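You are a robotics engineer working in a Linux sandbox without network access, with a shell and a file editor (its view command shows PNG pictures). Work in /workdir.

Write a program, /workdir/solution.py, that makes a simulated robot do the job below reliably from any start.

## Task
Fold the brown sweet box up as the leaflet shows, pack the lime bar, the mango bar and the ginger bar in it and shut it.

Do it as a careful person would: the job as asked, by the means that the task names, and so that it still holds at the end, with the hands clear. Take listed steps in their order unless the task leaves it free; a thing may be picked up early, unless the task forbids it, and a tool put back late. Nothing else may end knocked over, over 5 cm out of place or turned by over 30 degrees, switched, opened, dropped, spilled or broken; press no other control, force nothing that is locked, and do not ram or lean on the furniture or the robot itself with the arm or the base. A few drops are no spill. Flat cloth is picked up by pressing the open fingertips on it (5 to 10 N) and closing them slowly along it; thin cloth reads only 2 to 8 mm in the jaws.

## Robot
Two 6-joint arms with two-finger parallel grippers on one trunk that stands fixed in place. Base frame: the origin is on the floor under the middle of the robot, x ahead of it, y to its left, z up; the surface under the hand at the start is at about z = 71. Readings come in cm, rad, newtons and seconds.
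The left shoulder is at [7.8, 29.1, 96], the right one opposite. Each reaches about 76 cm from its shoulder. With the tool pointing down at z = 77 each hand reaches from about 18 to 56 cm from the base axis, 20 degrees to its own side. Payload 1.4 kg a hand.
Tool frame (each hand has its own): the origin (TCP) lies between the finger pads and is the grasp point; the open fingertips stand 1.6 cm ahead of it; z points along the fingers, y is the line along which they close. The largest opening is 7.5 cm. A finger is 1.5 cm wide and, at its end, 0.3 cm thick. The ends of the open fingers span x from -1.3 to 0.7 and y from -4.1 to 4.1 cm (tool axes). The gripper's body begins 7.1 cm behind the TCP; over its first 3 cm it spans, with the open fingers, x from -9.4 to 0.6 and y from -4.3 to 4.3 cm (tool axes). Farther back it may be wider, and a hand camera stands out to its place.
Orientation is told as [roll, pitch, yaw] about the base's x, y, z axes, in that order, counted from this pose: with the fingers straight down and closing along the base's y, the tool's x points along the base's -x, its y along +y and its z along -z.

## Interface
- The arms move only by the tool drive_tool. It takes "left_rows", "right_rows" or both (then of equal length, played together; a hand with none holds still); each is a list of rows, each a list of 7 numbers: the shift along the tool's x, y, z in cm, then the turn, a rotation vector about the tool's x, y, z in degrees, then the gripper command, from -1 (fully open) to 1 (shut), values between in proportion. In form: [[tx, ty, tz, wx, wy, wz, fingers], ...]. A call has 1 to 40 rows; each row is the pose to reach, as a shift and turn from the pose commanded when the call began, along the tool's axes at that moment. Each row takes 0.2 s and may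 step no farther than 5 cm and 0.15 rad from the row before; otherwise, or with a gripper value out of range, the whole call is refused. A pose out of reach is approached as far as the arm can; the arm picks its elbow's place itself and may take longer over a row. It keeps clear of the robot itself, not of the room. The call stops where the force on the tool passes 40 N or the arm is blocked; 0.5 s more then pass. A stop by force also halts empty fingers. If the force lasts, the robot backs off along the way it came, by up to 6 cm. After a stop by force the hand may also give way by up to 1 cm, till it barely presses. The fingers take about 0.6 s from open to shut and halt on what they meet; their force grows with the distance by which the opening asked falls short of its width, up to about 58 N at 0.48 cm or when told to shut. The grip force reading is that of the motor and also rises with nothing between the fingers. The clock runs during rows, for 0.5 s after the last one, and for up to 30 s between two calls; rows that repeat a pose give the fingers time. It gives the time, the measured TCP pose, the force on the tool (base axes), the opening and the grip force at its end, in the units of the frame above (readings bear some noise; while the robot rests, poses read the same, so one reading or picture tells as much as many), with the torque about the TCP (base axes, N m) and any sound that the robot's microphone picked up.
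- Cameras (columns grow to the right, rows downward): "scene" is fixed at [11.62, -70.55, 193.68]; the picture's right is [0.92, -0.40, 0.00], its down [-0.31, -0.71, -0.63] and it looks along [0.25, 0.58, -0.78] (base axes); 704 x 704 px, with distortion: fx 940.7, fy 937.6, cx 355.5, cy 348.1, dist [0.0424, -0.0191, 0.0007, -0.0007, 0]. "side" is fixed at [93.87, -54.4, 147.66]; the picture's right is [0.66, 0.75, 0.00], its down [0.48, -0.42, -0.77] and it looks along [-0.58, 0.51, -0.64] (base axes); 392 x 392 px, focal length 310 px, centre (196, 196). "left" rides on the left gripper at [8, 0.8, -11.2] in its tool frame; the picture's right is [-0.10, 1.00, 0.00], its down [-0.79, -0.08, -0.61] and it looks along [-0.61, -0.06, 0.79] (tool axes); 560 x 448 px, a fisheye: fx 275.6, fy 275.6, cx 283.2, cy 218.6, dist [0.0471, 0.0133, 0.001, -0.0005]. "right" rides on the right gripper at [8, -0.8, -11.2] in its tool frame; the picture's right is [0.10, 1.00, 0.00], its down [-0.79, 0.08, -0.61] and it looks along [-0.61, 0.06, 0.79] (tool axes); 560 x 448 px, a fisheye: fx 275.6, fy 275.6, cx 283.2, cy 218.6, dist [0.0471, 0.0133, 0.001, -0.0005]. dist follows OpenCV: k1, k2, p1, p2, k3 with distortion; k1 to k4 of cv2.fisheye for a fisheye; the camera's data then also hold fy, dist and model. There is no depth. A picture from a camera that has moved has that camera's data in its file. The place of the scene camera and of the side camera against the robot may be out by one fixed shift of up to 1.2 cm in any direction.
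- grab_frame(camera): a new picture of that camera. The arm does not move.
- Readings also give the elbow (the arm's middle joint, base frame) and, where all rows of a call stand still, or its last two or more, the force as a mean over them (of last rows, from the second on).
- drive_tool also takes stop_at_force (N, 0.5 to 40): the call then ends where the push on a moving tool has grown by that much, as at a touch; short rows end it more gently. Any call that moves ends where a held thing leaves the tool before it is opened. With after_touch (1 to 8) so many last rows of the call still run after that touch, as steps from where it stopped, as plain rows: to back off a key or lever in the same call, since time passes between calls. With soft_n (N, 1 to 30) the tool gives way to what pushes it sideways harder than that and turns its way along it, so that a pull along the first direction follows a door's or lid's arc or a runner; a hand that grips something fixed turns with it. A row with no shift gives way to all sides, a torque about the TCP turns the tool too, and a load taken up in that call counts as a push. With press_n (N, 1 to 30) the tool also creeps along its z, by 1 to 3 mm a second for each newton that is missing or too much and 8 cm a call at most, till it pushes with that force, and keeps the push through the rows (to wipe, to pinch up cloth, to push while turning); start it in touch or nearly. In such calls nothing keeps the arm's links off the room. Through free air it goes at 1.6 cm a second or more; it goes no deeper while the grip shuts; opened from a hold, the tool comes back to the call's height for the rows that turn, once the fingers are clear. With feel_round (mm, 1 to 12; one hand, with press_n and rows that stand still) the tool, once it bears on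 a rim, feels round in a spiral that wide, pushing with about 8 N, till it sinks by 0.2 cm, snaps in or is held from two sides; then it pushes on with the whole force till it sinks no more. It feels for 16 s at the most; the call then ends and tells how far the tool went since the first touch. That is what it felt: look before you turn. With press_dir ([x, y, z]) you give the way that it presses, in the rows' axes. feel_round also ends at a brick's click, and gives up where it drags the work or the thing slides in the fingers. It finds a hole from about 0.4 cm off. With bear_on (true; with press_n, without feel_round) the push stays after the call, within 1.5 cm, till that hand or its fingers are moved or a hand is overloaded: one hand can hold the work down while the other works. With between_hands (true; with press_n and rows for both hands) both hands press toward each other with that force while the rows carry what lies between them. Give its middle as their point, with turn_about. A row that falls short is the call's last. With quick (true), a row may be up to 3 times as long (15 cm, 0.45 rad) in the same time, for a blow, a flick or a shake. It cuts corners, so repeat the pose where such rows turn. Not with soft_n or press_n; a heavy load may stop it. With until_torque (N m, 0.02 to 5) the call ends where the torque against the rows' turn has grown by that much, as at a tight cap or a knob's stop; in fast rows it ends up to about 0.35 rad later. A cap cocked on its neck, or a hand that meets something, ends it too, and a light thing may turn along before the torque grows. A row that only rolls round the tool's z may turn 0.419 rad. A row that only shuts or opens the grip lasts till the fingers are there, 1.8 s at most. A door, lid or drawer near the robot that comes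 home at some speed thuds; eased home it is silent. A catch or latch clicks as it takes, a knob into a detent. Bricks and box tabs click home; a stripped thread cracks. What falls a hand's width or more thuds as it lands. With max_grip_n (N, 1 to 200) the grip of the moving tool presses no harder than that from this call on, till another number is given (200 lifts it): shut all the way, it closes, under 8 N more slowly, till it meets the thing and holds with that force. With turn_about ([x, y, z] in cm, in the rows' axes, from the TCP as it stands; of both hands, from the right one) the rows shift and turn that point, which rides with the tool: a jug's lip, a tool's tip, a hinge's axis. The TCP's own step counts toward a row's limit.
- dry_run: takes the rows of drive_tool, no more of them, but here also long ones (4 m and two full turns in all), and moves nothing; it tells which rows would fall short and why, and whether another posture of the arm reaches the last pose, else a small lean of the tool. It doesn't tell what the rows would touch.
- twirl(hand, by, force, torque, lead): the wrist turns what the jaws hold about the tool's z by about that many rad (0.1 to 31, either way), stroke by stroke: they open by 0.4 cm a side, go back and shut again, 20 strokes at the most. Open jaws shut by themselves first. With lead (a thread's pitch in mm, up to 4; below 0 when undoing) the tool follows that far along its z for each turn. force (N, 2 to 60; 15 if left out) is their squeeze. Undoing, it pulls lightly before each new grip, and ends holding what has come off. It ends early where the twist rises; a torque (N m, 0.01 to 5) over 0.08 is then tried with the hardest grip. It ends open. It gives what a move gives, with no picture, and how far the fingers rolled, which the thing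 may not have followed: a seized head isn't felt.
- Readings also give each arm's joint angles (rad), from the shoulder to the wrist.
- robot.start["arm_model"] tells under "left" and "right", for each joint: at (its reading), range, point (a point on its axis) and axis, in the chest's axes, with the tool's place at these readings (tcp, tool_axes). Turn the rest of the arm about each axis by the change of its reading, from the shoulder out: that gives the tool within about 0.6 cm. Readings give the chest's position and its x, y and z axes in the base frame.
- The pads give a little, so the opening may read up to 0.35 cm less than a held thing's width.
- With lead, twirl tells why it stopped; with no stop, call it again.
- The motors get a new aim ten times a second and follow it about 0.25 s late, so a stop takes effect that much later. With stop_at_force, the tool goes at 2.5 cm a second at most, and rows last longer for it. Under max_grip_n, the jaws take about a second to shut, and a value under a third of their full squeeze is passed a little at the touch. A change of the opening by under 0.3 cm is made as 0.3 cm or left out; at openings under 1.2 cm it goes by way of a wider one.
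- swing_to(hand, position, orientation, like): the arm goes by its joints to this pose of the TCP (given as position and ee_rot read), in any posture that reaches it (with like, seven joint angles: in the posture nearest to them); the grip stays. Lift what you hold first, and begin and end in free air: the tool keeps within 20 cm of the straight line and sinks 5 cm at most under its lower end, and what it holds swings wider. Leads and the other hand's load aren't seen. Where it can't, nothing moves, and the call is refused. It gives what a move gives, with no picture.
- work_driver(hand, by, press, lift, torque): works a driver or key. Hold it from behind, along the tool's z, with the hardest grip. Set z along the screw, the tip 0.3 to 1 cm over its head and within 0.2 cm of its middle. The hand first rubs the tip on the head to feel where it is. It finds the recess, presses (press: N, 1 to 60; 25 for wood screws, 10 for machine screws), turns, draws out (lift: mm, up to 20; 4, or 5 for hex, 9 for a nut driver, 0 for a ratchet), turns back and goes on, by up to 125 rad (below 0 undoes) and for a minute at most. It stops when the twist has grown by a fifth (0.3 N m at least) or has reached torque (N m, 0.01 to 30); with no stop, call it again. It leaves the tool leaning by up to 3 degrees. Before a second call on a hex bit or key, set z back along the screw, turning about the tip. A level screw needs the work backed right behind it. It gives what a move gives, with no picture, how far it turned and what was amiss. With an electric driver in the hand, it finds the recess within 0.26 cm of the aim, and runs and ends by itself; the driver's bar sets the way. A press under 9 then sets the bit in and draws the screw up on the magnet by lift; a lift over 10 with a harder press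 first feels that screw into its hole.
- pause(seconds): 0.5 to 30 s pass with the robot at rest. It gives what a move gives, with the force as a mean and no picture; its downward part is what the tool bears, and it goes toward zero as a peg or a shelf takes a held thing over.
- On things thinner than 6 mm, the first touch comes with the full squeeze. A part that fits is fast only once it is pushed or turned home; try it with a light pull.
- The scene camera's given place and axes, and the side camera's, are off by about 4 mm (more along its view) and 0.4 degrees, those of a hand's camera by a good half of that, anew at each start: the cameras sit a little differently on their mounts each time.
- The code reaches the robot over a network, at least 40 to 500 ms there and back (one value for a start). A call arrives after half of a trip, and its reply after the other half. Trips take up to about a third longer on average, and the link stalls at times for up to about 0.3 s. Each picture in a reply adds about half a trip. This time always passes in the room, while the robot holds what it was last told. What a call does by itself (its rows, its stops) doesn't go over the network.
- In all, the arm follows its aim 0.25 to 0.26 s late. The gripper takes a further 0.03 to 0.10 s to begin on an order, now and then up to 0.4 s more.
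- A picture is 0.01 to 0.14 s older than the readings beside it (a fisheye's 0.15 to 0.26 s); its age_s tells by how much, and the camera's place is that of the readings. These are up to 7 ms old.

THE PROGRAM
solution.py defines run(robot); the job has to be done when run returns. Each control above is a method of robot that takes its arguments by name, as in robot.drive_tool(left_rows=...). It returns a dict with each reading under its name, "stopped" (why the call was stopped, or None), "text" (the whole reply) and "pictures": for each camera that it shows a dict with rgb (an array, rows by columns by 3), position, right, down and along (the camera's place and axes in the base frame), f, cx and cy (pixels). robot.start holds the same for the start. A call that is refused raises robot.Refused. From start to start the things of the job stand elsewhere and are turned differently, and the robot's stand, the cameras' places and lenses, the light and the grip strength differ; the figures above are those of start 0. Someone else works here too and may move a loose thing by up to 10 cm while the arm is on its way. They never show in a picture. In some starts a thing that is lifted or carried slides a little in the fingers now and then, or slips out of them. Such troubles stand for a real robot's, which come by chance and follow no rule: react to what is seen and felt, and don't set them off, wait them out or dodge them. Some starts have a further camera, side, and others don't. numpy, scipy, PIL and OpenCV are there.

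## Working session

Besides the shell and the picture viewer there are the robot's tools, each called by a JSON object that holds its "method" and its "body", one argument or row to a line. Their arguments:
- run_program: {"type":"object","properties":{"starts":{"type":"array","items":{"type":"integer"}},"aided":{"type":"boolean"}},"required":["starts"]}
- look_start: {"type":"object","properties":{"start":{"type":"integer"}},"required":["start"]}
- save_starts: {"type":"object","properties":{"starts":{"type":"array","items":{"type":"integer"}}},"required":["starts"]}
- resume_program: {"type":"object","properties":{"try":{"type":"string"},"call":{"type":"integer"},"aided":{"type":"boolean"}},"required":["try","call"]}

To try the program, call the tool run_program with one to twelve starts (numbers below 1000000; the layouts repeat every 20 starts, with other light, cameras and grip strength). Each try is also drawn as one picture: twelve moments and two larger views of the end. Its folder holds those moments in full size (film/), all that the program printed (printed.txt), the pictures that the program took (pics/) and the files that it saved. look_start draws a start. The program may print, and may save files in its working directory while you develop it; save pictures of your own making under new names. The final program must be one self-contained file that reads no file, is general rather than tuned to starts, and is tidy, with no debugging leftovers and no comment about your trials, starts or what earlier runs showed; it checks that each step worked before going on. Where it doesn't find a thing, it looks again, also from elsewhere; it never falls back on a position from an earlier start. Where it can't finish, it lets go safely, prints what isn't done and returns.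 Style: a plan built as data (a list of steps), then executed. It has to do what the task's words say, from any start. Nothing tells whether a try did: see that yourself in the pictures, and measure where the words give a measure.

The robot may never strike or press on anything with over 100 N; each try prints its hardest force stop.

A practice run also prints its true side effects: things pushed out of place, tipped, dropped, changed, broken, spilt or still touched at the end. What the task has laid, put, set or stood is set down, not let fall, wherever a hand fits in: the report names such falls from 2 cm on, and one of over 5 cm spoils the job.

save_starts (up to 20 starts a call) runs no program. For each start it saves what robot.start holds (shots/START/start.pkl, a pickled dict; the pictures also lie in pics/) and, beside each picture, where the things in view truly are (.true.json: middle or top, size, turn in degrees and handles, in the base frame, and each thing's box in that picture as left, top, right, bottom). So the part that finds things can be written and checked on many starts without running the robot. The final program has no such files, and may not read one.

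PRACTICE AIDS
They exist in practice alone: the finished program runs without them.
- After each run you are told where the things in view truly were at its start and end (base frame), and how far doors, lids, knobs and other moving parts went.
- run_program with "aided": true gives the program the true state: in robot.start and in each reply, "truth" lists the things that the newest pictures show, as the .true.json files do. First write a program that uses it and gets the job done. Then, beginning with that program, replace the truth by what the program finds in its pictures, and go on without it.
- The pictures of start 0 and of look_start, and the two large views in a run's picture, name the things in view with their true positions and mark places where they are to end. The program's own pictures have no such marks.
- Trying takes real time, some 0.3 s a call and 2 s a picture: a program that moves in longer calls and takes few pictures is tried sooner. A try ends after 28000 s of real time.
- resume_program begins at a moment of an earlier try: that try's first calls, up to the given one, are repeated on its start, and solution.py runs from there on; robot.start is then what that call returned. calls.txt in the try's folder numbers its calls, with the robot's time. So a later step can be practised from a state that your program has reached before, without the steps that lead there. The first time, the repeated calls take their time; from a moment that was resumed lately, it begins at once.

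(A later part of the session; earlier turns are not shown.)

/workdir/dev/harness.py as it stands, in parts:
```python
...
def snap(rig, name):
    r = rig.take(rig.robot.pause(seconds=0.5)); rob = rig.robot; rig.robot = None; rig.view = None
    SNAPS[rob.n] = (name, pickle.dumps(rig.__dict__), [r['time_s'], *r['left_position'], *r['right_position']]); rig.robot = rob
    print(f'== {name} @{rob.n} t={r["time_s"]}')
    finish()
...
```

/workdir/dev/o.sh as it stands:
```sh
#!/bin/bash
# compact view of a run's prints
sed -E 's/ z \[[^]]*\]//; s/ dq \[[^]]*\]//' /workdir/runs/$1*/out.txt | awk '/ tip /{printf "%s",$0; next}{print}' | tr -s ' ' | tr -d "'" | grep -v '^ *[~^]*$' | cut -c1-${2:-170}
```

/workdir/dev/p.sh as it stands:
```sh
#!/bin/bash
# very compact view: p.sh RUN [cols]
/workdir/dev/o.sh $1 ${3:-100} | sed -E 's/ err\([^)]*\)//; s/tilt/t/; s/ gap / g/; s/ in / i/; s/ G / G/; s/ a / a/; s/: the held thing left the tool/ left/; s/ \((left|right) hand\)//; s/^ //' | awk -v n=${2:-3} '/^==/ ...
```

{"method": "run_program", "body": {
  "starts": [0,2,3,4,9,11,16,19],
  "aided": true
}}

```text
start 0: the program crashed; ended at 429 s after 205 calls; force stops 0; side effects: none; picture: runs/071_start0/film.png
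truly, at the start (base frame, cm): brown sweet box middle [49.3, 15.8, 73.1], turned 12.0 degrees; lime bar middle [41.6, -11.0, 74.7], turned -95.0 degrees; brown sweet box inside top [49.3, 16.0, 73.3], turned 12.0 degrees; mango bar middle [49.6, -11.7, 74.7], turned -95.0 degrees; ginger bar middle [57.6, -12.4, 74.7], turned -95.0 degrees; wooden tray middle [28.0, -41.5, 74.1], turned 0.0 degrees; brown sweet box left side middle [39.0, 13.7, 73.1], turned to -0.0 degrees (shut 90.0, open 0.0); brown sweet box left back ear middle [37.1, 23.0, 73.1], turned to 0.0 degrees (shut 90.0, open 0.0); brown sweet box left front ear middle [41.0, 4.2, 73.1], turned to -0.0 degrees (shut 90.0, open 0.0); brown sweet box left lid wing middle [36.3, 32.4, 73.1], turned to 0.0 degrees (shut 90.0, open 0.0); brown sweet box back wall middle [47.4, 25.2, 73.1], turned to -0.0 degrees (shut 90.0, open 0.0); brown sweet box front wall middle [51.2, 6.5, 73.1], turned to -0.0 degrees (shut 90.0, open 0.0); brown sweet box lid middle [45.6, 34.0, 73.1], turned to 0.0 degrees (shut 90.0, open 0.0); brown sweet box wall top middle [51.8, 3.9, 73.1], turned to -0.0 degrees (shut 90.0, open 0.0); brown sweet box inner wall middle [52.3, 1.3, 73.1], turned to 0.0 degrees (shut 90.0, open 0.0); brown sweet box right side middle [59.6, 17.9, 73.1], turned to -0.0 degrees (shut 90.0, open 0.0)
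truly, at the end (base frame, cm): brown sweet box middle [52.3, 15.4, 73.2], turned 10.0 degrees; lime bar middle [41.6, -11.0, 74.7], turned -95.0 degrees; brown sweet box inside top [52.3, 15.5, 73.3], turned 10.0 degrees; mango bar middle [49.6, -11.7, 74.7], turned -95.0 degrees; ginger bar middle [57.6, -12.4, 74.7], turned -95.0 degrees; brown sweet box back wall middle [50.7, 24.7, 73.2], turned to 0.0 degrees (shut 90.0, open 0.0); brown sweet box right side middle [62.7, 17.2, 73.2], turned to 0.8 degrees (shut 90.0, open 0.0); brown sweet box left side middle [43.9, 13.9, 75.5], turned to 78.9 degrees (shut 90.0, open 0.0); brown sweet box right back ear middle [61.0, 26.5, 73.2], turned to -0.0 degrees (shut 90.0, open 0.0); brown sweet box left back ear middle [42.2, 23.2, 75.4], turned to -0.9 degrees (shut 90.0, open 0.0); brown sweet box front wall middle [54.0, 6.0, 73.2], turned to 0.0 degrees (shut 90.0, open 0.0); brown sweet box wall top middle [54.5, 3.3, 73.2], turned to 0.0 degrees (shut 90.0, open 0.0); brown sweet box right front ear middle [64.4, 7.6, 73.2], turned to 0.1 degrees (shut 90.0, open 0.0); brown sweet box lid middle [49.1, 33.6, 73.2], turned to -0.0 degrees (shut 90.0, open 0.0); brown sweet box left front ear middle [45.5, 4.3, 75.4], turned to -0.9 degrees (shut 90.0, open 0.0); brown sweet box right lid wing middle [58.4, 35.5, 73.2], turned to 0.2 degrees (shut 90.0, open 0.0)
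truly, parts that move: brown sweet box left side turns from 90 (shut) to 0 (open) degrees: -0 at the start, -0 to 134.5 on the way, 78.9 at the end; brown sweet box left back ear turns from 90 (shut) to 0 (open) degrees: 0 at the start, -0.9 to 0 on the way, -0.9 at the end; brown sweet box left front ear turns from 90 (shut) to 0 (open) degrees: -0 at the start, -0.9 to -0 on the way, -0.9 at the end; brown sweet box left lid wing turns from 90 (shut) to 0 (open) degrees: 0 at the start, 0 to 0 on the way, 0 at the end; brown sweet box back wall turns from 90 (shut) to 0 (open) degrees: -0 at the start, -0 to 0.3 on the way, 0 at the end; brown sweet box front wall turns from 90 (shut) to 0 (open) degrees: -0 at the start, -0 to 0.1 on the way, 0 at the end; brown sweet box lid turns from 90 (shut) to 0 (open) degrees: 0 at the start, -0.3 to 0 on the way, -0 at the end; brown sweet box wall top turns from 90 (shut) to 0 (open) degrees: -0 at the start, -0 to -0 on the way, 0 at the end
real s 601 cpu 19
Traceback (most recent call last):
  File "solution.py", line 2232, in run
    try: inner(robot)
         ~~~~~^^^^^^^
  File "solution.py", line 2205, in run
    finally: finish()
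             ~~~~~~^^
  File "solution.py", line 2189, in finish
    pickle.dump(dict(log=RIG[0].robot.log, looks=LOOKS, snaps=SNAPS, moves=MOVES), open('dev.pkl', 'wb'))
                         ^^^^^^^^^^^^^^^^
AttributeError: 'NoneType' object has no attribute 'log'

start 2: the program crashed; ended at 337 s after 170 calls; force stops 1, the hardest at 40 N; side effects: none; picture: runs/071_start2/film.png
truly, at the start (base frame, cm): brown sweet box middle [47.3, 19.5, 73.1], turned 3.0 degrees; lime bar middle [43.4, -10.4, 74.7], turned -103.0 degrees; brown sweet box inside top [47.3, 19.7, 73.3], turned 3.0 degrees; mango bar middle [51.2, -12.2, 74.7], turned -103.0 degrees; ginger bar middle [59.0, -14.0, 74.7], turned -103.0 degrees; brown sweet box left side middle [36.8, 19.0, 73.1], turned to -0.0 degrees (shut 90.0, open 0.0); brown sweet box left front ear middle [37.2, 9.3, 73.1], turned to -0.0 degrees (shut 90.0, open 0.0); brown sweet box left back ear middle [36.3, 28.5, 73.1], turned to 0.0 degrees (shut 90.0, open 0.0); brown sweet box front wall middle [47.7, 10.0, 73.1], turned to -0.0 degrees (shut 90.0, open 0.0); brown sweet box wall top middle [47.8, 7.3, 73.1], turned to -0.0 degrees (shut 90.0, open 0.0); wooden tray middle [28.0, -41.5, 74.1], turned 0.0 degrees; brown sweet box inner wall middle [48.0, 4.7, 73.1], turned to 0.0 degrees (shut 90.0, open 0.0); brown sweet box back wall middle [46.8, 29.0, 73.1], turned to -0.0 degrees (shut 90.0, open 0.0); brown sweet box left lid wing middle [36.9, 37.9, 73.1], turned to 0.0 degrees (shut 90.0, open 0.0); brown sweet box right side middle [57.8, 20.0, 73.1], turned to -0.0 degrees (shut 90.0, open 0.0); brown sweet box right front ear middle [58.2, 10.3, 73.1], turned to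 -0.0 degrees (shut 90.0, open 0.0)
truly, at the end (base frame, cm): brown sweet box middle [48.4, 19.7, 73.2], turned -2.0 degrees; lime bar middle [43.4, -10.4, 74.7], turned -103.0 degrees; brown sweet box inside top [48.4, 19.9, 73.3], turned -2.0 degrees; mango bar middle [51.2, -12.2, 74.7], turned -103.0 degrees; ginger bar middle [59.0, -14.0, 74.7], turned -103.0 degrees; brown sweet box right side middle [58.9, 19.4, 73.2], turned to 0.0 degrees (shut 90.0, open 0.0); brown sweet box left side middle [39.9, 20.0, 75.5], turned to 82.3 degrees (shut 90.0, open 0.0); brown sweet box front wall middle [48.1, 10.2, 73.2], turned to 0.0 degrees (shut 90.0, open 0.0); brown sweet box back wall middle [48.6, 29.3, 73.1], turned to -0.0 degrees (shut 90.0, open 0.0); brown sweet box wall top middle [48.0, 7.5, 73.2], turned to -0.0 degrees (shut 90.0, open 0.0); brown sweet box right back ear middle [59.1, 28.9, 73.2], turned to 0.0 degrees (shut 90.0, open 0.0); brown sweet box right front ear middle [58.6, 9.7, 73.2], turned to 0.1 degrees (shut 90.0, open 0.0); brown sweet box left back ear middle [40.2, 29.5, 75.5], turned to 0.1 degrees (shut 90.0, open 0.0); brown sweet box left front ear middle [39.6, 10.2, 75.5], turned to 0.1 degrees (shut 90.0, open 0.0); brown sweet box inner wall middle [47.9, 4.9, 73.2], turned to -0.0 degrees (shut 90.0, open 0.0); brown sweet box lid middle [48.9, 38.3, 73.1], turned to 0.0 degrees (shut 90.0, open 0.0)
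truly, parts that move: brown sweet box left side turns from 90 (shut) to 0 (open) degrees: -0 at the start, -0 to 139.1 on the way, 82.3 at the end; brown sweet box left front ear turns from 90 (shut) to 0 (open) degrees: -0 at the start, -9.6 to 0.1 on the way, 0.1 at the end; brown sweet box left back ear turns from 90 (shut) to 0 (open) degrees: 0 at the start, -9.6 to 0.1 on the way, 0.1 at the end; brown sweet box front wall turns from 90 (shut) to 0 (open) degrees: -0 at the start, -0 to 0.1 on the way, 0 at the end; brown sweet box wall top turns from 90 (shut) to 0 (open) degrees: -0 at the start, -0 to -0 on the way, -0 at the end; brown sweet box inner wall turns from 90 (shut) to 0 (open) degrees: 0 at the start, 0 to 0 on the way, -0 at the end; brown sweet box back wall turns from 90 (shut) to 0 (open) degrees: -0 at the start, -0 to -0 on the way, -0 at the end; brown sweet box left lid wing turns from 90 (shut) to 0 (open) degrees: 0 at the start, 0 to 0 on the way, 0 at the end
real s 492 cpu 12
Traceback (most recent call last):
  File "solution.py", line 2232, in run
    try: inner(robot)
         ~~~~~^^^^^^^
  File "solution.py", line 2205, in run
    finally: finish()
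             ~~~~~~^^
  File "solution.py", line 2189, in finish
    pickle.dump(dict(log=RIG[0].robot.log, looks=LOOKS, snaps=SNAPS, moves=MOVES), open('dev.pkl', 'wb'))
                         ^^^^^^^^^^^^^^^^
AttributeError: 'NoneType' object has no attribute 'log'

start 3: the program crashed; ended at 224 s after 119 calls; force stops 0; side effects: none; picture: runs/071_start3/film.png
truly, at the start (base frame, cm): brown sweet box middle [45.2, 17.2, 73.1], turned -30.0 degrees; lime bar middle [44.4, -10.8, 74.7], turned -101.0 degrees; brown sweet box inside top [45.3, 17.3, 73.3], turned -30.0 degrees; mango bar middle [52.3, -12.3, 74.7], turned -101.0 degrees; ginger bar middle [60.1, -13.8, 74.7], turned -101.0 degrees; brown sweet box left side middle [36.0, 22.4, 73.1], turned to -0.0 degrees (shut 90.0, open 0.0); brown sweet box left front ear middle [31.2, 13.9, 73.1], turned to -0.0 degrees (shut 90.0, open 0.0); brown sweet box left back ear middle [40.7, 30.6, 73.1], turned to 0.0 degrees (shut 90.0, open 0.0); brown sweet box front wall middle [40.5, 8.9, 73.1], turned to -0.0 degrees (shut 90.0, open 0.0); brown sweet box wall top middle [39.2, 6.6, 73.1], turned to -0.0 degrees (shut 90.0, open 0.0); brown sweet box inner wall middle [37.8, 4.3, 73.1], turned to 0.0 degrees (shut 90.0, open 0.0); brown sweet box back wall middle [49.9, 25.5, 73.1], turned to -0.0 degrees (shut 90.0, open 0.0); wooden tray middle [28.0, -41.5, 74.1], turned 0.0 degrees; brown sweet box left lid wing middle [46.2, 38.2, 73.1], turned to 0.0 degrees (shut 90.0, open 0.0); brown sweet box right side middle [54.3, 12.0, 73.1], turned to -0.0 degrees (shut 90.0, open 0.0); brown sweet box right front ear middle [49.5, 3.5, 73.1], turned to -0.0 degrees (shut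 90.0, open 0.0)
truly, at the end (base frame, cm): brown sweet box middle [47.9, 16.4, 73.2], turned -29.0 degrees; lime bar middle [44.4, -10.8, 74.7], turned -101.0 degrees; brown sweet box inside top [47.9, 16.6, 73.3], turned -29.0 degrees; mango bar middle [52.3, -12.3, 74.7], turned -101.0 degrees; ginger bar middle [60.1, -13.8, 74.7], turned -101.0 degrees; brown sweet box right side middle [57.0, 11.2, 73.2], turned to 0.0 degrees (shut 90.0, open 0.0); brown sweet box left side middle [40.4, 20.7, 75.5], turned to 78.9 degrees (shut 90.0, open 0.0); brown sweet box back wall middle [52.5, 24.7, 73.2], turned to 0.0 degrees (shut 90.0, open 0.0); brown sweet box front wall middle [43.2, 8.1, 73.2], turned to 0.0 degrees (shut 90.0, open 0.0); brown sweet box wall top middle [41.8, 5.8, 73.2], turned to -0.0 degrees (shut 90.0, open 0.0); brown sweet box right back ear middle [61.7, 19.5, 73.2], turned to 0.1 degrees (shut 90.0, open 0.0); brown sweet box left back ear middle [45.0, 28.9, 75.5], turned to -0.1 degrees (shut 90.0, open 0.0); brown sweet box right front ear middle [52.2, 2.8, 73.2], turned to 0.2 degrees (shut 90.0, open 0.0); brown sweet box left front ear middle [35.6, 12.2, 75.5], turned to -0.1 degrees (shut 90.0, open 0.0); brown sweet box inner wall middle [40.5, 3.5, 73.2], turned to -0.0 degrees (shut 90.0, open 0.0); brown sweet box lid middle [57.0, 32.5, 73.2], turned to -0.0 degrees (shut 90.0, open 0.0)
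truly, parts that move: brown sweet box left side turns from 90 (shut) to 0 (open) degrees: -0 at the start, -0 to 134.1 on the way, 78.9 at the end; brown sweet box left front ear turns from 90 (shut) to 0 (open) degrees: -0 at the start, -0.1 to 0.1 on the way, -0.1 at the end; brown sweet box left back ear turns from 90 (shut) to 0 (open) degrees: 0 at the start, -0.1 to 0.1 on the way, -0.1 at the end; brown sweet box front wall turns from 90 (shut) to 0 (open) degrees: -0 at the start, -0 to 0.1 on the way, 0 at the end; brown sweet box wall top turns from 90 (shut) to 0 (open) degrees: -0 at the start, -0 to -0 on the way, -0 at the end; brown sweet box inner wall turns from 90 (shut) to 0 (open) degrees: 0 at the start, 0 to 0 on the way, -0 at the end; brown sweet box back wall turns from 90 (shut) to 0 (open) degrees: -0 at the start, -0 to -0 on the way, 0 at the end; brown sweet box left lid wing turns from 90 (shut) to 0 (open) degrees: 0 at the start, 0 to 0 on the way, 0 at the end
real s 334 cpu 8
Traceback (most recent call last):
  File "solution.py", line 2232, in run
    try: inner(robot)
         ~~~~~^^^^^^^
  File "solution.py", line 2205, in run
    finally: finish()
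             ~~~~~~^^
  File "solution.py", line 2189, in finish
    pickle.dump(dict(log=RIG[0].robot.log, looks=LOOKS, snaps=SNAPS, moves=MOVES), open('dev.pkl', 'wb'))
                         ^^^^^^^^^^^^^^^^
AttributeError: 'NoneType' object has no attribute 'log'

start 4: the program crashed; ended at 266 s after 130 calls; force stops 0; side effects: none; picture: runs/071_start4/film.png
truly, at the start (base frame, cm): brown sweet box middle [49.6, 17.6, 73.1], turned 24.0 degrees; lime bar middle [43.4, -11.4, 74.7], turned -87.0 degrees; brown sweet box inside top [49.6, 17.7, 73.3], turned 24.0 degrees; mango bar middle [51.4, -11.0, 74.7], turned -87.0 degrees; ginger bar middle [59.4, -10.5, 74.7], turned -87.0 degrees; brown sweet box left side middle [40.0, 13.4, 73.1], turned to -0.0 degrees (shut 90.0, open 0.0); brown sweet box left back ear middle [36.2, 22.1, 73.1], turned to 0.0 degrees (shut 90.0, open 0.0); sweets board middle [51.4, -11.0, 73.4], turned -87.0 degrees; brown sweet box left front ear middle [43.9, 4.4, 73.1], turned to -0.0 degrees (shut 90.0, open 0.0); brown sweet box left lid wing middle [33.4, 31.0, 73.1], turned to 0.0 degrees (shut 90.0, open 0.0); brown sweet box back wall middle [45.8, 26.3, 73.1], turned to -0.0 degrees (shut 90.0, open 0.0); brown sweet box front wall middle [53.5, 8.8, 73.1], turned to -0.0 degrees (shut 90.0, open 0.0); brown sweet box wall top middle [54.5, 6.4, 73.1], turned to -0.0 degrees (shut 90.0, open 0.0); brown sweet box lid middle [42.2, 34.6, 73.1], turned to 0.0 degrees (shut 90.0, open 0.0); wooden tray middle [28.0, -41.5, 74.1], turned 0.0 degrees; brown sweet box inner wall middle [55.6, 3.9, 73.1], turned to 0.0 degrees (shut 90.0, open 0.0)
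truly, at the end (base frame, cm): brown sweet box middle [51.1, 17.6, 73.2], turned 22.0 degrees; lime bar middle [43.4, -11.4, 74.7], turned -87.0 degrees; brown sweet box inside top [51.0, 17.8, 73.3], turned 22.0 degrees; mango bar middle [51.4, -11.0, 74.7], turned -87.0 degrees; ginger bar middle [59.4, -10.5, 74.7], turned -87.0 degrees; brown sweet box back wall middle [47.5, 26.4, 73.2], turned to 0.0 degrees (shut 90.0, open 0.0); brown sweet box right side middle [60.8, 21.6, 73.2], turned to 1.2 degrees (shut 90.0, open 0.0); brown sweet box left side middle [43.1, 14.3, 75.5], turned to 76.5 degrees (shut 90.0, open 0.0); brown sweet box right back ear middle [57.2, 30.4, 73.2], turned to 0.4 degrees (shut 90.0, open 0.0); brown sweet box left back ear middle [39.4, 23.0, 75.4], turned to 0.0 degrees (shut 90.0, open 0.0); brown sweet box front wall middle [54.7, 8.8, 73.2], turned to 0.1 degrees (shut 90.0, open 0.0); brown sweet box right front ear middle [64.5, 12.6, 73.2], turned to 0.3 degrees (shut 90.0, open 0.0); brown sweet box lid middle [44.0, 34.7, 73.2], turned to -0.0 degrees (shut 90.0, open 0.0); brown sweet box wall top middle [55.8, 6.3, 73.2], turned to -0.0 degrees (shut 90.0, open 0.0); brown sweet box left front ear middle [46.8, 5.3, 75.4], turned to -0.0 degrees (shut 90.0, open 0.0); brown sweet box right lid wing middle [52.7, 38.6, 73.2], turned to 0.1 degrees (shut 90.0, open 0.0)
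truly, parts that move: brown sweet box left side turns from 90 (shut) to 0 (open) degrees: -0 at the start, -0 to 130 on the way, 76.5 at the end; brown sweet box left back ear turns from 90 (shut) to 0 (open) degrees: 0 at the start, 0 to 0 on the way, 0 at the end; brown sweet box left front ear turns from 90 (shut) to 0 (open) degrees: -0 at the start, -0 to -0 on the way, -0 at the end; brown sweet box left lid wing turns from 90 (shut) to 0 (open) degrees: 0 at the start, 0 to 0 on the way, 0 at the end; brown sweet box back wall turns from 90 (shut) to 0 (open) degrees: -0 at the start, -0 to 0.6 on the way, 0 at the end; brown sweet box front wall turns from 90 (shut) to 0 (open) degrees: -0 at the start, -0 to 0.1 on the way, 0.1 at the end; brown sweet box wall top turns from 90 (shut) to 0 (open) degrees: -0 at the start, -0 to -0 on the way, -0 at the end; brown sweet box lid turns from 90 (shut) to 0 (open) degrees: 0 at the start, 0 to 0 on the way, -0 at the end
real s 392 cpu 14
Traceback (most recent call last):
  File "solution.py", line 2232, in run
    try: inner(robot)
         ~~~~~^^^^^^^
  File "solution.py", line 2205, in run
    finally: finish()
             ~~~~~~^^
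  File "solution.py", line 2189, in finish
    pickle.dump(dict(log=RIG[0].robot.log, looks=LOOKS, snaps=SNAPS, moves=MOVES), open('dev.pkl', 'wb'))
                         ^^^^^^^^^^^^^^^^
AttributeError: 'NoneType' object has no attribute 'log'

start 9: the program crashed; ended at 307 s after 150 calls; force stops 0; side effects: none; picture: runs/071_start9/film.png
truly, at the start (base frame, cm): brown sweet box middle [47.0, 17.2, 73.1], turned -24.0 degrees; lime bar middle [45.7, -11.0, 74.7], turned -93.0 degrees; brown sweet box inside top [47.0, 17.4, 73.3], turned -24.0 degrees; mango bar middle [53.7, -11.4, 74.7], turned -93.0 degrees; ginger bar middle [61.7, -11.9, 74.7], turned -93.0 degrees; brown sweet box left side middle [37.3, 21.4, 73.1], turned to -0.0 degrees (shut 90.0, open 0.0); brown sweet box left front ear middle [33.4, 12.5, 73.1], turned to -0.0 degrees (shut 90.0, open 0.0); brown sweet box front wall middle [43.1, 8.5, 73.1], turned to -0.0 degrees (shut 90.0, open 0.0); brown sweet box left back ear middle [41.1, 30.1, 73.1], turned to 0.0 degrees (shut 90.0, open 0.0); brown sweet box wall top middle [42.1, 6.0, 73.1], turned to -0.0 degrees (shut 90.0, open 0.0); brown sweet box inner wall middle [41.0, 3.6, 73.1], turned to 0.0 degrees (shut 90.0, open 0.0); brown sweet box back wall middle [50.8, 25.9, 73.1], turned to -0.0 degrees (shut 90.0, open 0.0); sweets board middle [53.7, -11.4, 73.4], turned -93.0 degrees; brown sweet box right side middle [56.6, 13.0, 73.1], turned to -0.0 degrees (shut 90.0, open 0.0); brown sweet box right front ear middle [52.7, 4.1, 73.1], turned to -0.0 degrees (shut 90.0, open 0.0); brown sweet box left lid wing middle [45.8, 38.2, 73.1], turned to 0.0 degrees (shut 90.0, open 0.0)
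truly, at the end (base frame, cm): brown sweet box middle [48.4, 16.8, 73.2], turned -26.0 degrees; lime bar middle [45.7, -11.0, 74.7], turned -93.0 degrees; brown sweet box inside top [48.5, 17.0, 73.3], turned -26.0 degrees; mango bar middle [53.7, -11.4, 74.7], turned -93.0 degrees; ginger bar middle [61.7, -11.9, 74.7], turned -93.0 degrees; brown sweet box right side middle [57.9, 12.2, 73.2], turned to 0.9 degrees (shut 90.0, open 0.0); brown sweet box left side middle [40.8, 20.6, 75.5], turned to 80.6 degrees (shut 90.0, open 0.0); brown sweet box front wall middle [44.2, 8.3, 73.2], turned to 0.0 degrees (shut 90.0, open 0.0); brown sweet box back wall middle [52.7, 25.4, 73.1], turned to -0.0 degrees (shut 90.0, open 0.0); brown sweet box wall top middle [43.0, 5.9, 73.2], turned to -0.0 degrees (shut 90.0, open 0.0); brown sweet box right back ear middle [62.1, 20.6, 73.2], turned to 0.5 degrees (shut 90.0, open 0.0); brown sweet box right front ear middle [53.5, 3.4, 73.2], turned to 0.0 degrees (shut 90.0, open 0.0); brown sweet box left back ear middle [45.0, 29.1, 75.5], turned to -1.0 degrees (shut 90.0, open 0.0); brown sweet box left front ear middle [36.4, 11.9, 75.5], turned to -1.0 degrees (shut 90.0, open 0.0); brown sweet box inner wall middle [41.8, 3.5, 73.2], turned to -0.0 degrees (shut 90.0, open 0.0); brown sweet box lid middle [56.7, 33.4, 73.1], turned to 0.0 degrees (shut 90.0, open 0.0)
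truly, parts that move: brown sweet box left side turns from 90 (shut) to 0 (open) degrees: -0 at the start, -0 to 136.3 on the way, 80.6 at the end; brown sweet box left front ear turns from 90 (shut) to 0 (open) degrees: -0 at the start, -3.7 to -0 on the way, -1 at the end; brown sweet box front wall turns from 90 (shut) to 0 (open) degrees: -0 at the start, -0 to 0.1 on the way, 0 at the end; brown sweet box left back ear turns from 90 (shut) to 0 (open) degrees: 0 at the start, -3.7 to 0.1 on the way, -1 at the end; brown sweet box wall top turns from 90 (shut) to 0 (open) degrees: -0 at the start, -0 to -0 on the way, -0 at the end; brown sweet box inner wall turns from 90 (shut) to 0 (open) degrees: 0 at the start, 0 to 0 on the way, -0 at the end; brown sweet box back wall turns from 90 (shut) to 0 (open) degrees: -0 at the start, -0 to 0.2 on the way, -0 at the end; brown sweet box right side turns from 90 (shut) to 0 (open) degrees: -0 at the start, -0 to 1 on the way, 0.9 at the end
real s 434 cpu 12
Traceback (most recent call last):
  File "solution.py", line 2232, in run
    try: inner(robot)
         ~~~~~^^^^^^^
  File "solution.py", line 2205, in run
    finally: finish()
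             ~~~~~~^^
  File "solution.py", line 2189, in finish
    pickle.dump(dict(log=RIG[0].robot.log, looks=LOOKS, snaps=SNAPS, moves=MOVES), open('dev.pkl', 'wb'))
                         ^^^^^^^^^^^^^^^^
AttributeError: 'NoneType' object has no attribute 'log'

start 11: the program crashed; ended at 231 s after 123 calls; force stops 1, the hardest at 40 N; side effects: none; picture: runs/071_start11/film.png
truly, at the start (base frame, cm): brown sweet box middle [48.2, 18.7, 73.1], turned 20.0 degrees; lime bar middle [40.2, -12.5, 74.7], turned -87.0 degrees; brown sweet box inside top [48.1, 18.9, 73.3], turned 20.0 degrees; mango bar middle [48.2, -12.1, 74.7], turned -87.0 degrees; ginger bar middle [56.2, -11.6, 74.7], turned -87.0 degrees; sweets board middle [48.2, -12.1, 73.4], turned -87.0 degrees; brown sweet box left side middle [38.3, 15.1, 73.1], turned to -0.0 degrees (shut 90.0, open 0.0); brown sweet box left back ear middle [35.1, 24.0, 73.1], turned to 0.0 degrees (shut 90.0, open 0.0); brown sweet box left front ear middle [41.6, 6.0, 73.1], turned to -0.0 degrees (shut 90.0, open 0.0); brown sweet box inner wall middle [53.3, 4.7, 73.1], turned to 0.0 degrees (shut 90.0, open 0.0); brown sweet box back wall middle [44.9, 27.7, 73.1], turned to -0.0 degrees (shut 90.0, open 0.0); brown sweet box left lid wing middle [32.8, 33.2, 73.1], turned to 0.0 degrees (shut 90.0, open 0.0); brown sweet box front wall middle [51.4, 9.8, 73.1], turned to -0.0 degrees (shut 90.0, open 0.0); brown sweet box wall top middle [52.4, 7.2, 73.1], turned to -0.0 degrees (shut 90.0, open 0.0); wooden tray middle [28.0, -41.5, 74.1], turned 0.0 degrees; brown sweet box lid middle [41.9, 36.1, 73.1], turned to 0.0 degrees (shut 90.0, open 0.0)
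truly, at the end (base frame, cm): brown sweet box middle [49.5, 18.7, 73.2], turned 19.0 degrees; lime bar middle [40.2, -12.5, 74.7], turned -87.0 degrees; brown sweet box inside top [49.5, 18.9, 73.3], turned 19.0 degrees; mango bar middle [48.2, -12.1, 74.7], turned -87.0 degrees; ginger bar middle [56.2, -11.6, 74.7], turned -87.0 degrees; brown sweet box back wall middle [46.4, 27.7, 73.2], turned to 0.0 degrees (shut 90.0, open 0.0); brown sweet box left side middle [41.5, 15.9, 75.5], turned to 80.0 degrees (shut 90.0, open 0.0); brown sweet box right side middle [59.5, 22.2, 73.2], turned to 0.1 degrees (shut 90.0, open 0.0); brown sweet box left back ear middle [38.3, 24.9, 75.5], turned to -1.0 degrees (shut 90.0, open 0.0); brown sweet box right back ear middle [56.4, 31.1, 73.2], turned to 0.0 degrees (shut 90.0, open 0.0); brown sweet box front wall middle [52.7, 9.7, 73.2], turned to 0.0 degrees (shut 90.0, open 0.0); brown sweet box wall top middle [53.5, 7.2, 73.2], turned to -0.0 degrees (shut 90.0, open 0.0); brown sweet box left front ear middle [44.6, 6.7, 75.5], turned to -0.9 degrees (shut 90.0, open 0.0); brown sweet box right front ear middle [62.7, 12.9, 73.2], turned to 0.0 degrees (shut 90.0, open 0.0); brown sweet box lid middle [43.5, 36.2, 73.2], turned to -0.0 degrees (shut 90.0, open 0.0); brown sweet box right lid wing middle [52.4, 39.6, 73.2], turned to 0.0 degrees (shut 90.0, open 0.0)
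truly, parts that move: brown sweet box left side turns from 90 (shut) to 0 (open) degrees: -0 at the start, -0 to 136.2 on the way, 80 at the end; brown sweet box left back ear turns from 90 (shut) to 0 (open) degrees: 0 at the start, -3.6 to 0 on the way, -1 at the end; brown sweet box left front ear turns from 90 (shut) to 0 (open) degrees: -0 at the start, -3.6 to 0.2 on the way, -0.9 at the end; brown sweet box inner wall turns from 90 (shut) to 0 (open) degrees: 0 at the start, 0 to 0 on the way, -0 at the end; brown sweet box back wall turns from 90 (shut) to 0 (open) degrees: -0 at the start, -0 to -0 on the way, 0 at the end; brown sweet box left lid wing turns from 90 (shut) to 0 (open) degrees: 0 at the start, 0 to 0 on the way, 0 at the end; brown sweet box front wall turns from 90 (shut) to 0 (open) degrees: -0 at the start, -0 to 0.1 on the way, 0 at the end; brown sweet box wall top turns from 90 (shut) to 0 (open) degrees: -0 at the start, -0 to -0 on the way, -0 at the end
real s 327 cpu 11
Traceback (most recent call last):
  File "solution.py", line 2232, in run
    try: inner(robot)
         ~~~~~^^^^^^^
  File "solution.py", line 2205, in run
    finally: finish()
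             ~~~~~~^^
  File "solution.py", line 2189, in finish
    pickle.dump(dict(log=RIG[0].robot.log, looks=LOOKS, snaps=SNAPS, moves=MOVES), open('dev.pkl', 'wb'))
                         ^^^^^^^^^^^^^^^^
AttributeError: 'NoneType' object has no attribute 'log'

start 16: the program crashed; ended at 154 s after 84 calls; force stops 0; side effects: none; picture: runs/071_start16/film.png
truly, at the start (base frame, cm): brown sweet box middle [46.3, 16.4, 73.1], turned 31.0 degrees; lime bar middle [45.4, -12.5, 74.7], turned -88.0 degrees; brown sweet box inside top [46.2, 16.6, 73.3], turned 31.0 degrees; mango bar middle [53.4, -12.3, 74.7], turned -88.0 degrees; ginger bar middle [61.4, -12.0, 74.7], turned -88.0 degrees; brown sweet box left back ear middle [32.4, 19.2, 73.1], turned to 0.0 degrees (shut 90.0, open 0.0); brown sweet box left side middle [37.2, 11.1, 73.1], turned to 0.0 degrees (shut 90.0, open 0.0); brown sweet box back wall middle [41.4, 24.6, 73.1], turned to -0.0 degrees (shut 90.0, open 0.0); brown sweet box left lid wing middle [28.6, 27.8, 73.1], turned to 0.0 degrees (shut 90.0, open 0.0); wooden tray middle [28.0, -41.5, 74.1], turned 0.0 degrees; brown sweet box left front ear middle [42.2, 2.7, 73.1], turned to -0.0 degrees (shut 90.0, open 0.0); brown sweet box lid middle [36.9, 32.4, 73.1], turned to -0.0 degrees (shut 90.0, open 0.0); brown sweet box front wall middle [51.1, 8.2, 73.1], turned to -0.0 degrees (shut 90.0, open 0.0); brown sweet box wall top middle [52.5, 5.9, 73.1], turned to -0.0 degrees (shut 90.0, open 0.0); brown sweet box right back ear middle [50.5, 29.9, 73.1], turned to 0.0 degrees (shut 90.0, open 0.0); brown sweet box right side middle [55.3, 21.8, 73.1], turned to -0.0 degrees (shut 90.0, open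 0.0)
truly, at the end (base frame, cm): brown sweet box middle [47.4, 16.7, 73.2], turned 30.0 degrees; lime bar middle [45.4, -12.5, 74.7], turned -88.0 degrees; brown sweet box inside top [47.3, 16.9, 73.3], turned 30.0 degrees; mango bar middle [53.4, -12.3, 74.7], turned -88.0 degrees; ginger bar middle [61.4, -12.0, 74.7], turned -88.0 degrees; brown sweet box back wall middle [42.7, 25.0, 73.2], turned to 0.0 degrees (shut 90.0, open 0.0); brown sweet box left side middle [39.9, 12.5, 75.5], turned to 78.7 degrees (shut 90.0, open 0.0); brown sweet box right side middle [56.5, 21.9, 73.2], turned to 0.0 degrees (shut 90.0, open 0.0); brown sweet box left back ear middle [35.2, 20.7, 75.4], turned to -0.8 degrees (shut 90.0, open 0.0); brown sweet box right back ear middle [51.8, 30.1, 73.2], turned to 0.2 degrees (shut 90.0, open 0.0); brown sweet box front wall middle [52.1, 8.4, 73.2], turned to 0.0 degrees (shut 90.0, open 0.0); brown sweet box wall top middle [53.4, 6.1, 73.2], turned to -0.0 degrees (shut 90.0, open 0.0); brown sweet box left front ear middle [44.7, 4.0, 75.4], turned to -0.8 degrees (shut 90.0, open 0.0); brown sweet box right front ear middle [61.3, 13.4, 73.2], turned to 0.0 degrees (shut 90.0, open 0.0); brown sweet box lid middle [38.2, 32.8, 73.2], turned to -0.0 degrees (shut 90.0, open 0.0); brown sweet box right lid wing middle [46.3, 37.8, 73.2], turned to 0.0 degrees (shut 90.0, open 0.0)
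truly, parts that move: brown sweet box left back ear turns from 90 (shut) to 0 (open) degrees: 0 at the start, -0.8 to 0.6 on the way, -0.8 at the end; brown sweet box left side turns from 90 (shut) to 0 (open) degrees: 0 at the start, 0 to 134.6 on the way, 78.7 at the end; brown sweet box back wall turns from 90 (shut) to 0 (open) degrees: -0 at the start, -0 to 0.2 on the way, 0 at the end; brown sweet box left lid wing turns from 90 (shut) to 0 (open) degrees: 0 at the start, 0 to 0 on the way, 0 at the end; brown sweet box left front ear turns from 90 (shut) to 0 (open) degrees: -0 at the start, -0.8 to -0 on the way, -0.8 at the end; brown sweet box lid turns from 90 (shut) to 0 (open) degrees: -0 at the start, -0.3 to -0 on the way, -0 at the end; brown sweet box front wall turns from 90 (shut) to 0 (open) degrees: -0 at the start, -0 to 0.1 on the way, 0 at the end; brown sweet box wall top turns from 90 (shut) to 0 (open) degrees: -0 at the start, -0 to -0 on the way, -0 at the end
real s 226 cpu 7
Traceback (most recent call last):
  File "solution.py", line 2232, in run
    try: inner(robot)
         ~~~~~^^^^^^^
  File "solution.py", line 2205, in run
    finally: finish()
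             ~~~~~~^^
  File "solution.py", line 2189, in finish
    pickle.dump(dict(log=RIG[0].robot.log, looks=LOOKS, snaps=SNAPS, moves=MOVES), open('dev.pkl', 'wb'))
                         ^^^^^^^^^^^^^^^^
AttributeError: 'NoneType' object has no attribute 'log'

start 19: the program crashed; ended at 375 s after 189 calls; force stops 1, the hardest at 40 N; side effects: none; picture: runs/071_start19/film.png
truly, at the start (base frame, cm): brown sweet box middle [52.3, 15.4, 73.1], turned 12.0 degrees; lime bar middle [43.5, -10.9, 74.7], turned -94.0 degrees; brown sweet box inside top [52.2, 15.6, 73.3], turned 12.0 degrees; mango bar middle [51.5, -11.5, 74.7], turned -94.0 degrees; ginger bar middle [59.5, -12.1, 74.7], turned -94.0 degrees; wooden tray middle [28.0, -41.5, 74.1], turned 0.0 degrees; brown sweet box left side middle [42.0, 13.2, 73.1], turned to -0.0 degrees (shut 90.0, open 0.0); brown sweet box left back ear middle [40.0, 22.5, 73.1], turned to 0.0 degrees (shut 90.0, open 0.0); brown sweet box left front ear middle [44.1, 3.7, 73.1], turned to -0.0 degrees (shut 90.0, open 0.0); brown sweet box left lid wing middle [39.0, 31.8, 73.1], turned to 0.0 degrees (shut 90.0, open 0.0); brown sweet box back wall middle [50.2, 24.7, 73.1], turned to -0.0 degrees (shut 90.0, open 0.0); brown sweet box front wall middle [54.3, 6.1, 73.1], turned to -0.0 degrees (shut 90.0, open 0.0); brown sweet box wall top middle [54.9, 3.5, 73.1], turned to -0.0 degrees (shut 90.0, open 0.0); brown sweet box lid middle [48.3, 33.5, 73.1], turned to 0.0 degrees (shut 90.0, open 0.0); brown sweet box inner wall middle [55.4, 0.9, 73.1], turned to 0.0 degrees (shut 90.0, open 0.0); sweets board middle [51.5, -11.5, 73.4], turned -94.0 degrees
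truly, at the end (base frame, cm): brown sweet box middle [49.2, 17.1, 73.2], turned 4.0 degrees; lime bar middle [43.5, -10.9, 74.7], turned -94.0 degrees; brown sweet box inside top [49.2, 17.2, 73.3], turned 4.0 degrees; mango bar middle [51.5, -11.5, 74.7], turned -94.0 degrees; ginger bar middle [59.5, -12.1, 74.7], turned -94.0 degrees; brown sweet box right side middle [59.7, 17.8, 73.2], turned to 0.0 degrees (shut 90.0, open 0.0); brown sweet box left side middle [40.7, 16.5, 75.5], turned to 81.1 degrees (shut 90.0, open 0.0); brown sweet box back wall middle [48.5, 26.6, 73.2], turned to 0.0 degrees (shut 90.0, open 0.0); brown sweet box front wall middle [49.9, 7.6, 73.2], turned to 0.0 degrees (shut 90.0, open 0.0); brown sweet box right back ear middle [59.0, 27.3, 73.2], turned to 0.0 degrees (shut 90.0, open 0.0); brown sweet box left back ear middle [40.0, 25.9, 75.5], turned to -0.4 degrees (shut 90.0, open 0.0); brown sweet box wall top middle [50.1, 4.9, 73.2], turned to -0.0 degrees (shut 90.0, open 0.0); brown sweet box right front ear middle [60.4, 8.1, 73.2], turned to 0.1 degrees (shut 90.0, open 0.0); brown sweet box left front ear middle [41.4, 6.8, 75.5], turned to -0.4 degrees (shut 90.0, open 0.0); brown sweet box inner wall middle [50.3, 2.3, 73.2], turned to -0.0 degrees (shut 90.0, open 0.0); brown sweet box lid middle [47.9, 35.6, 73.1], turned to -0.0 degrees (shut 90.0, open 0.0)
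truly, parts that move: brown sweet box left side turns from 90 (shut) to 0 (open) degrees: -0 at the start, -0 to 137.4 on the way, 81.1 at the end; brown sweet box left back ear turns from 90 (shut) to 0 (open) degrees: 0 at the start, -6.1 to 0 on the way, -0.4 at the end; brown sweet box left front ear turns from 90 (shut) to 0 (open) degrees: -0 at the start, -6.1 to -0 on the way, -0.4 at the end; brown sweet box left lid wing turns from 90 (shut) to 0 (open) degrees: 0 at the start, 0 to 0.2 on the way, 0.2 at the end; brown sweet box back wall turns from 90 (shut) to 0 (open) degrees: -0 at the start, -0 to -0 on the way, 0 at the end; brown sweet box front wall turns from 90 (shut) to 0 (open) degrees: -0 at the start, -0 to 0.2 on the way, 0 at the end; brown sweet box wall top turns from 90 (shut) to 0 (open) degrees: -0 at the start, -0 to -0 on the way, -0 at the end; brown sweet box lid turns from 90 (shut) to 0 (open) degrees: 0 at the start, 0 to 0 on the way, -0 at the end
real s 536 cpu 19
Traceback (most recent call last):
  File "solution.py", line 2232, in run
    try: inner(robot)
         ~~~~~^^^^^^^
  File "solution.py", line 2205, in run
    finally: finish()
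             ~~~~~~^^
  File "solution.py", line 2189, in finish
    pickle.dump(dict(log=RIG[0].robot.log, looks=LOOKS, snaps=SNAPS, moves=MOVES), open('dev.pkl', 'wb'))
                         ^^^^^^^^^^^^^^^^
AttributeError: 'NoneType' object has no attribute 'log'
```

```bash
cd /workdir && sed -i 's/rig.robot = None; rig.view = None/rig.robot = None; rig.view = None; rig.place = None/' dev/harness.py && for s in 0 2; do echo "--- $s"; dev/p.sh 071_start$s/ 4 62 2>/dev/null | head -50; done
```

```text
--- 0

--- 2
```

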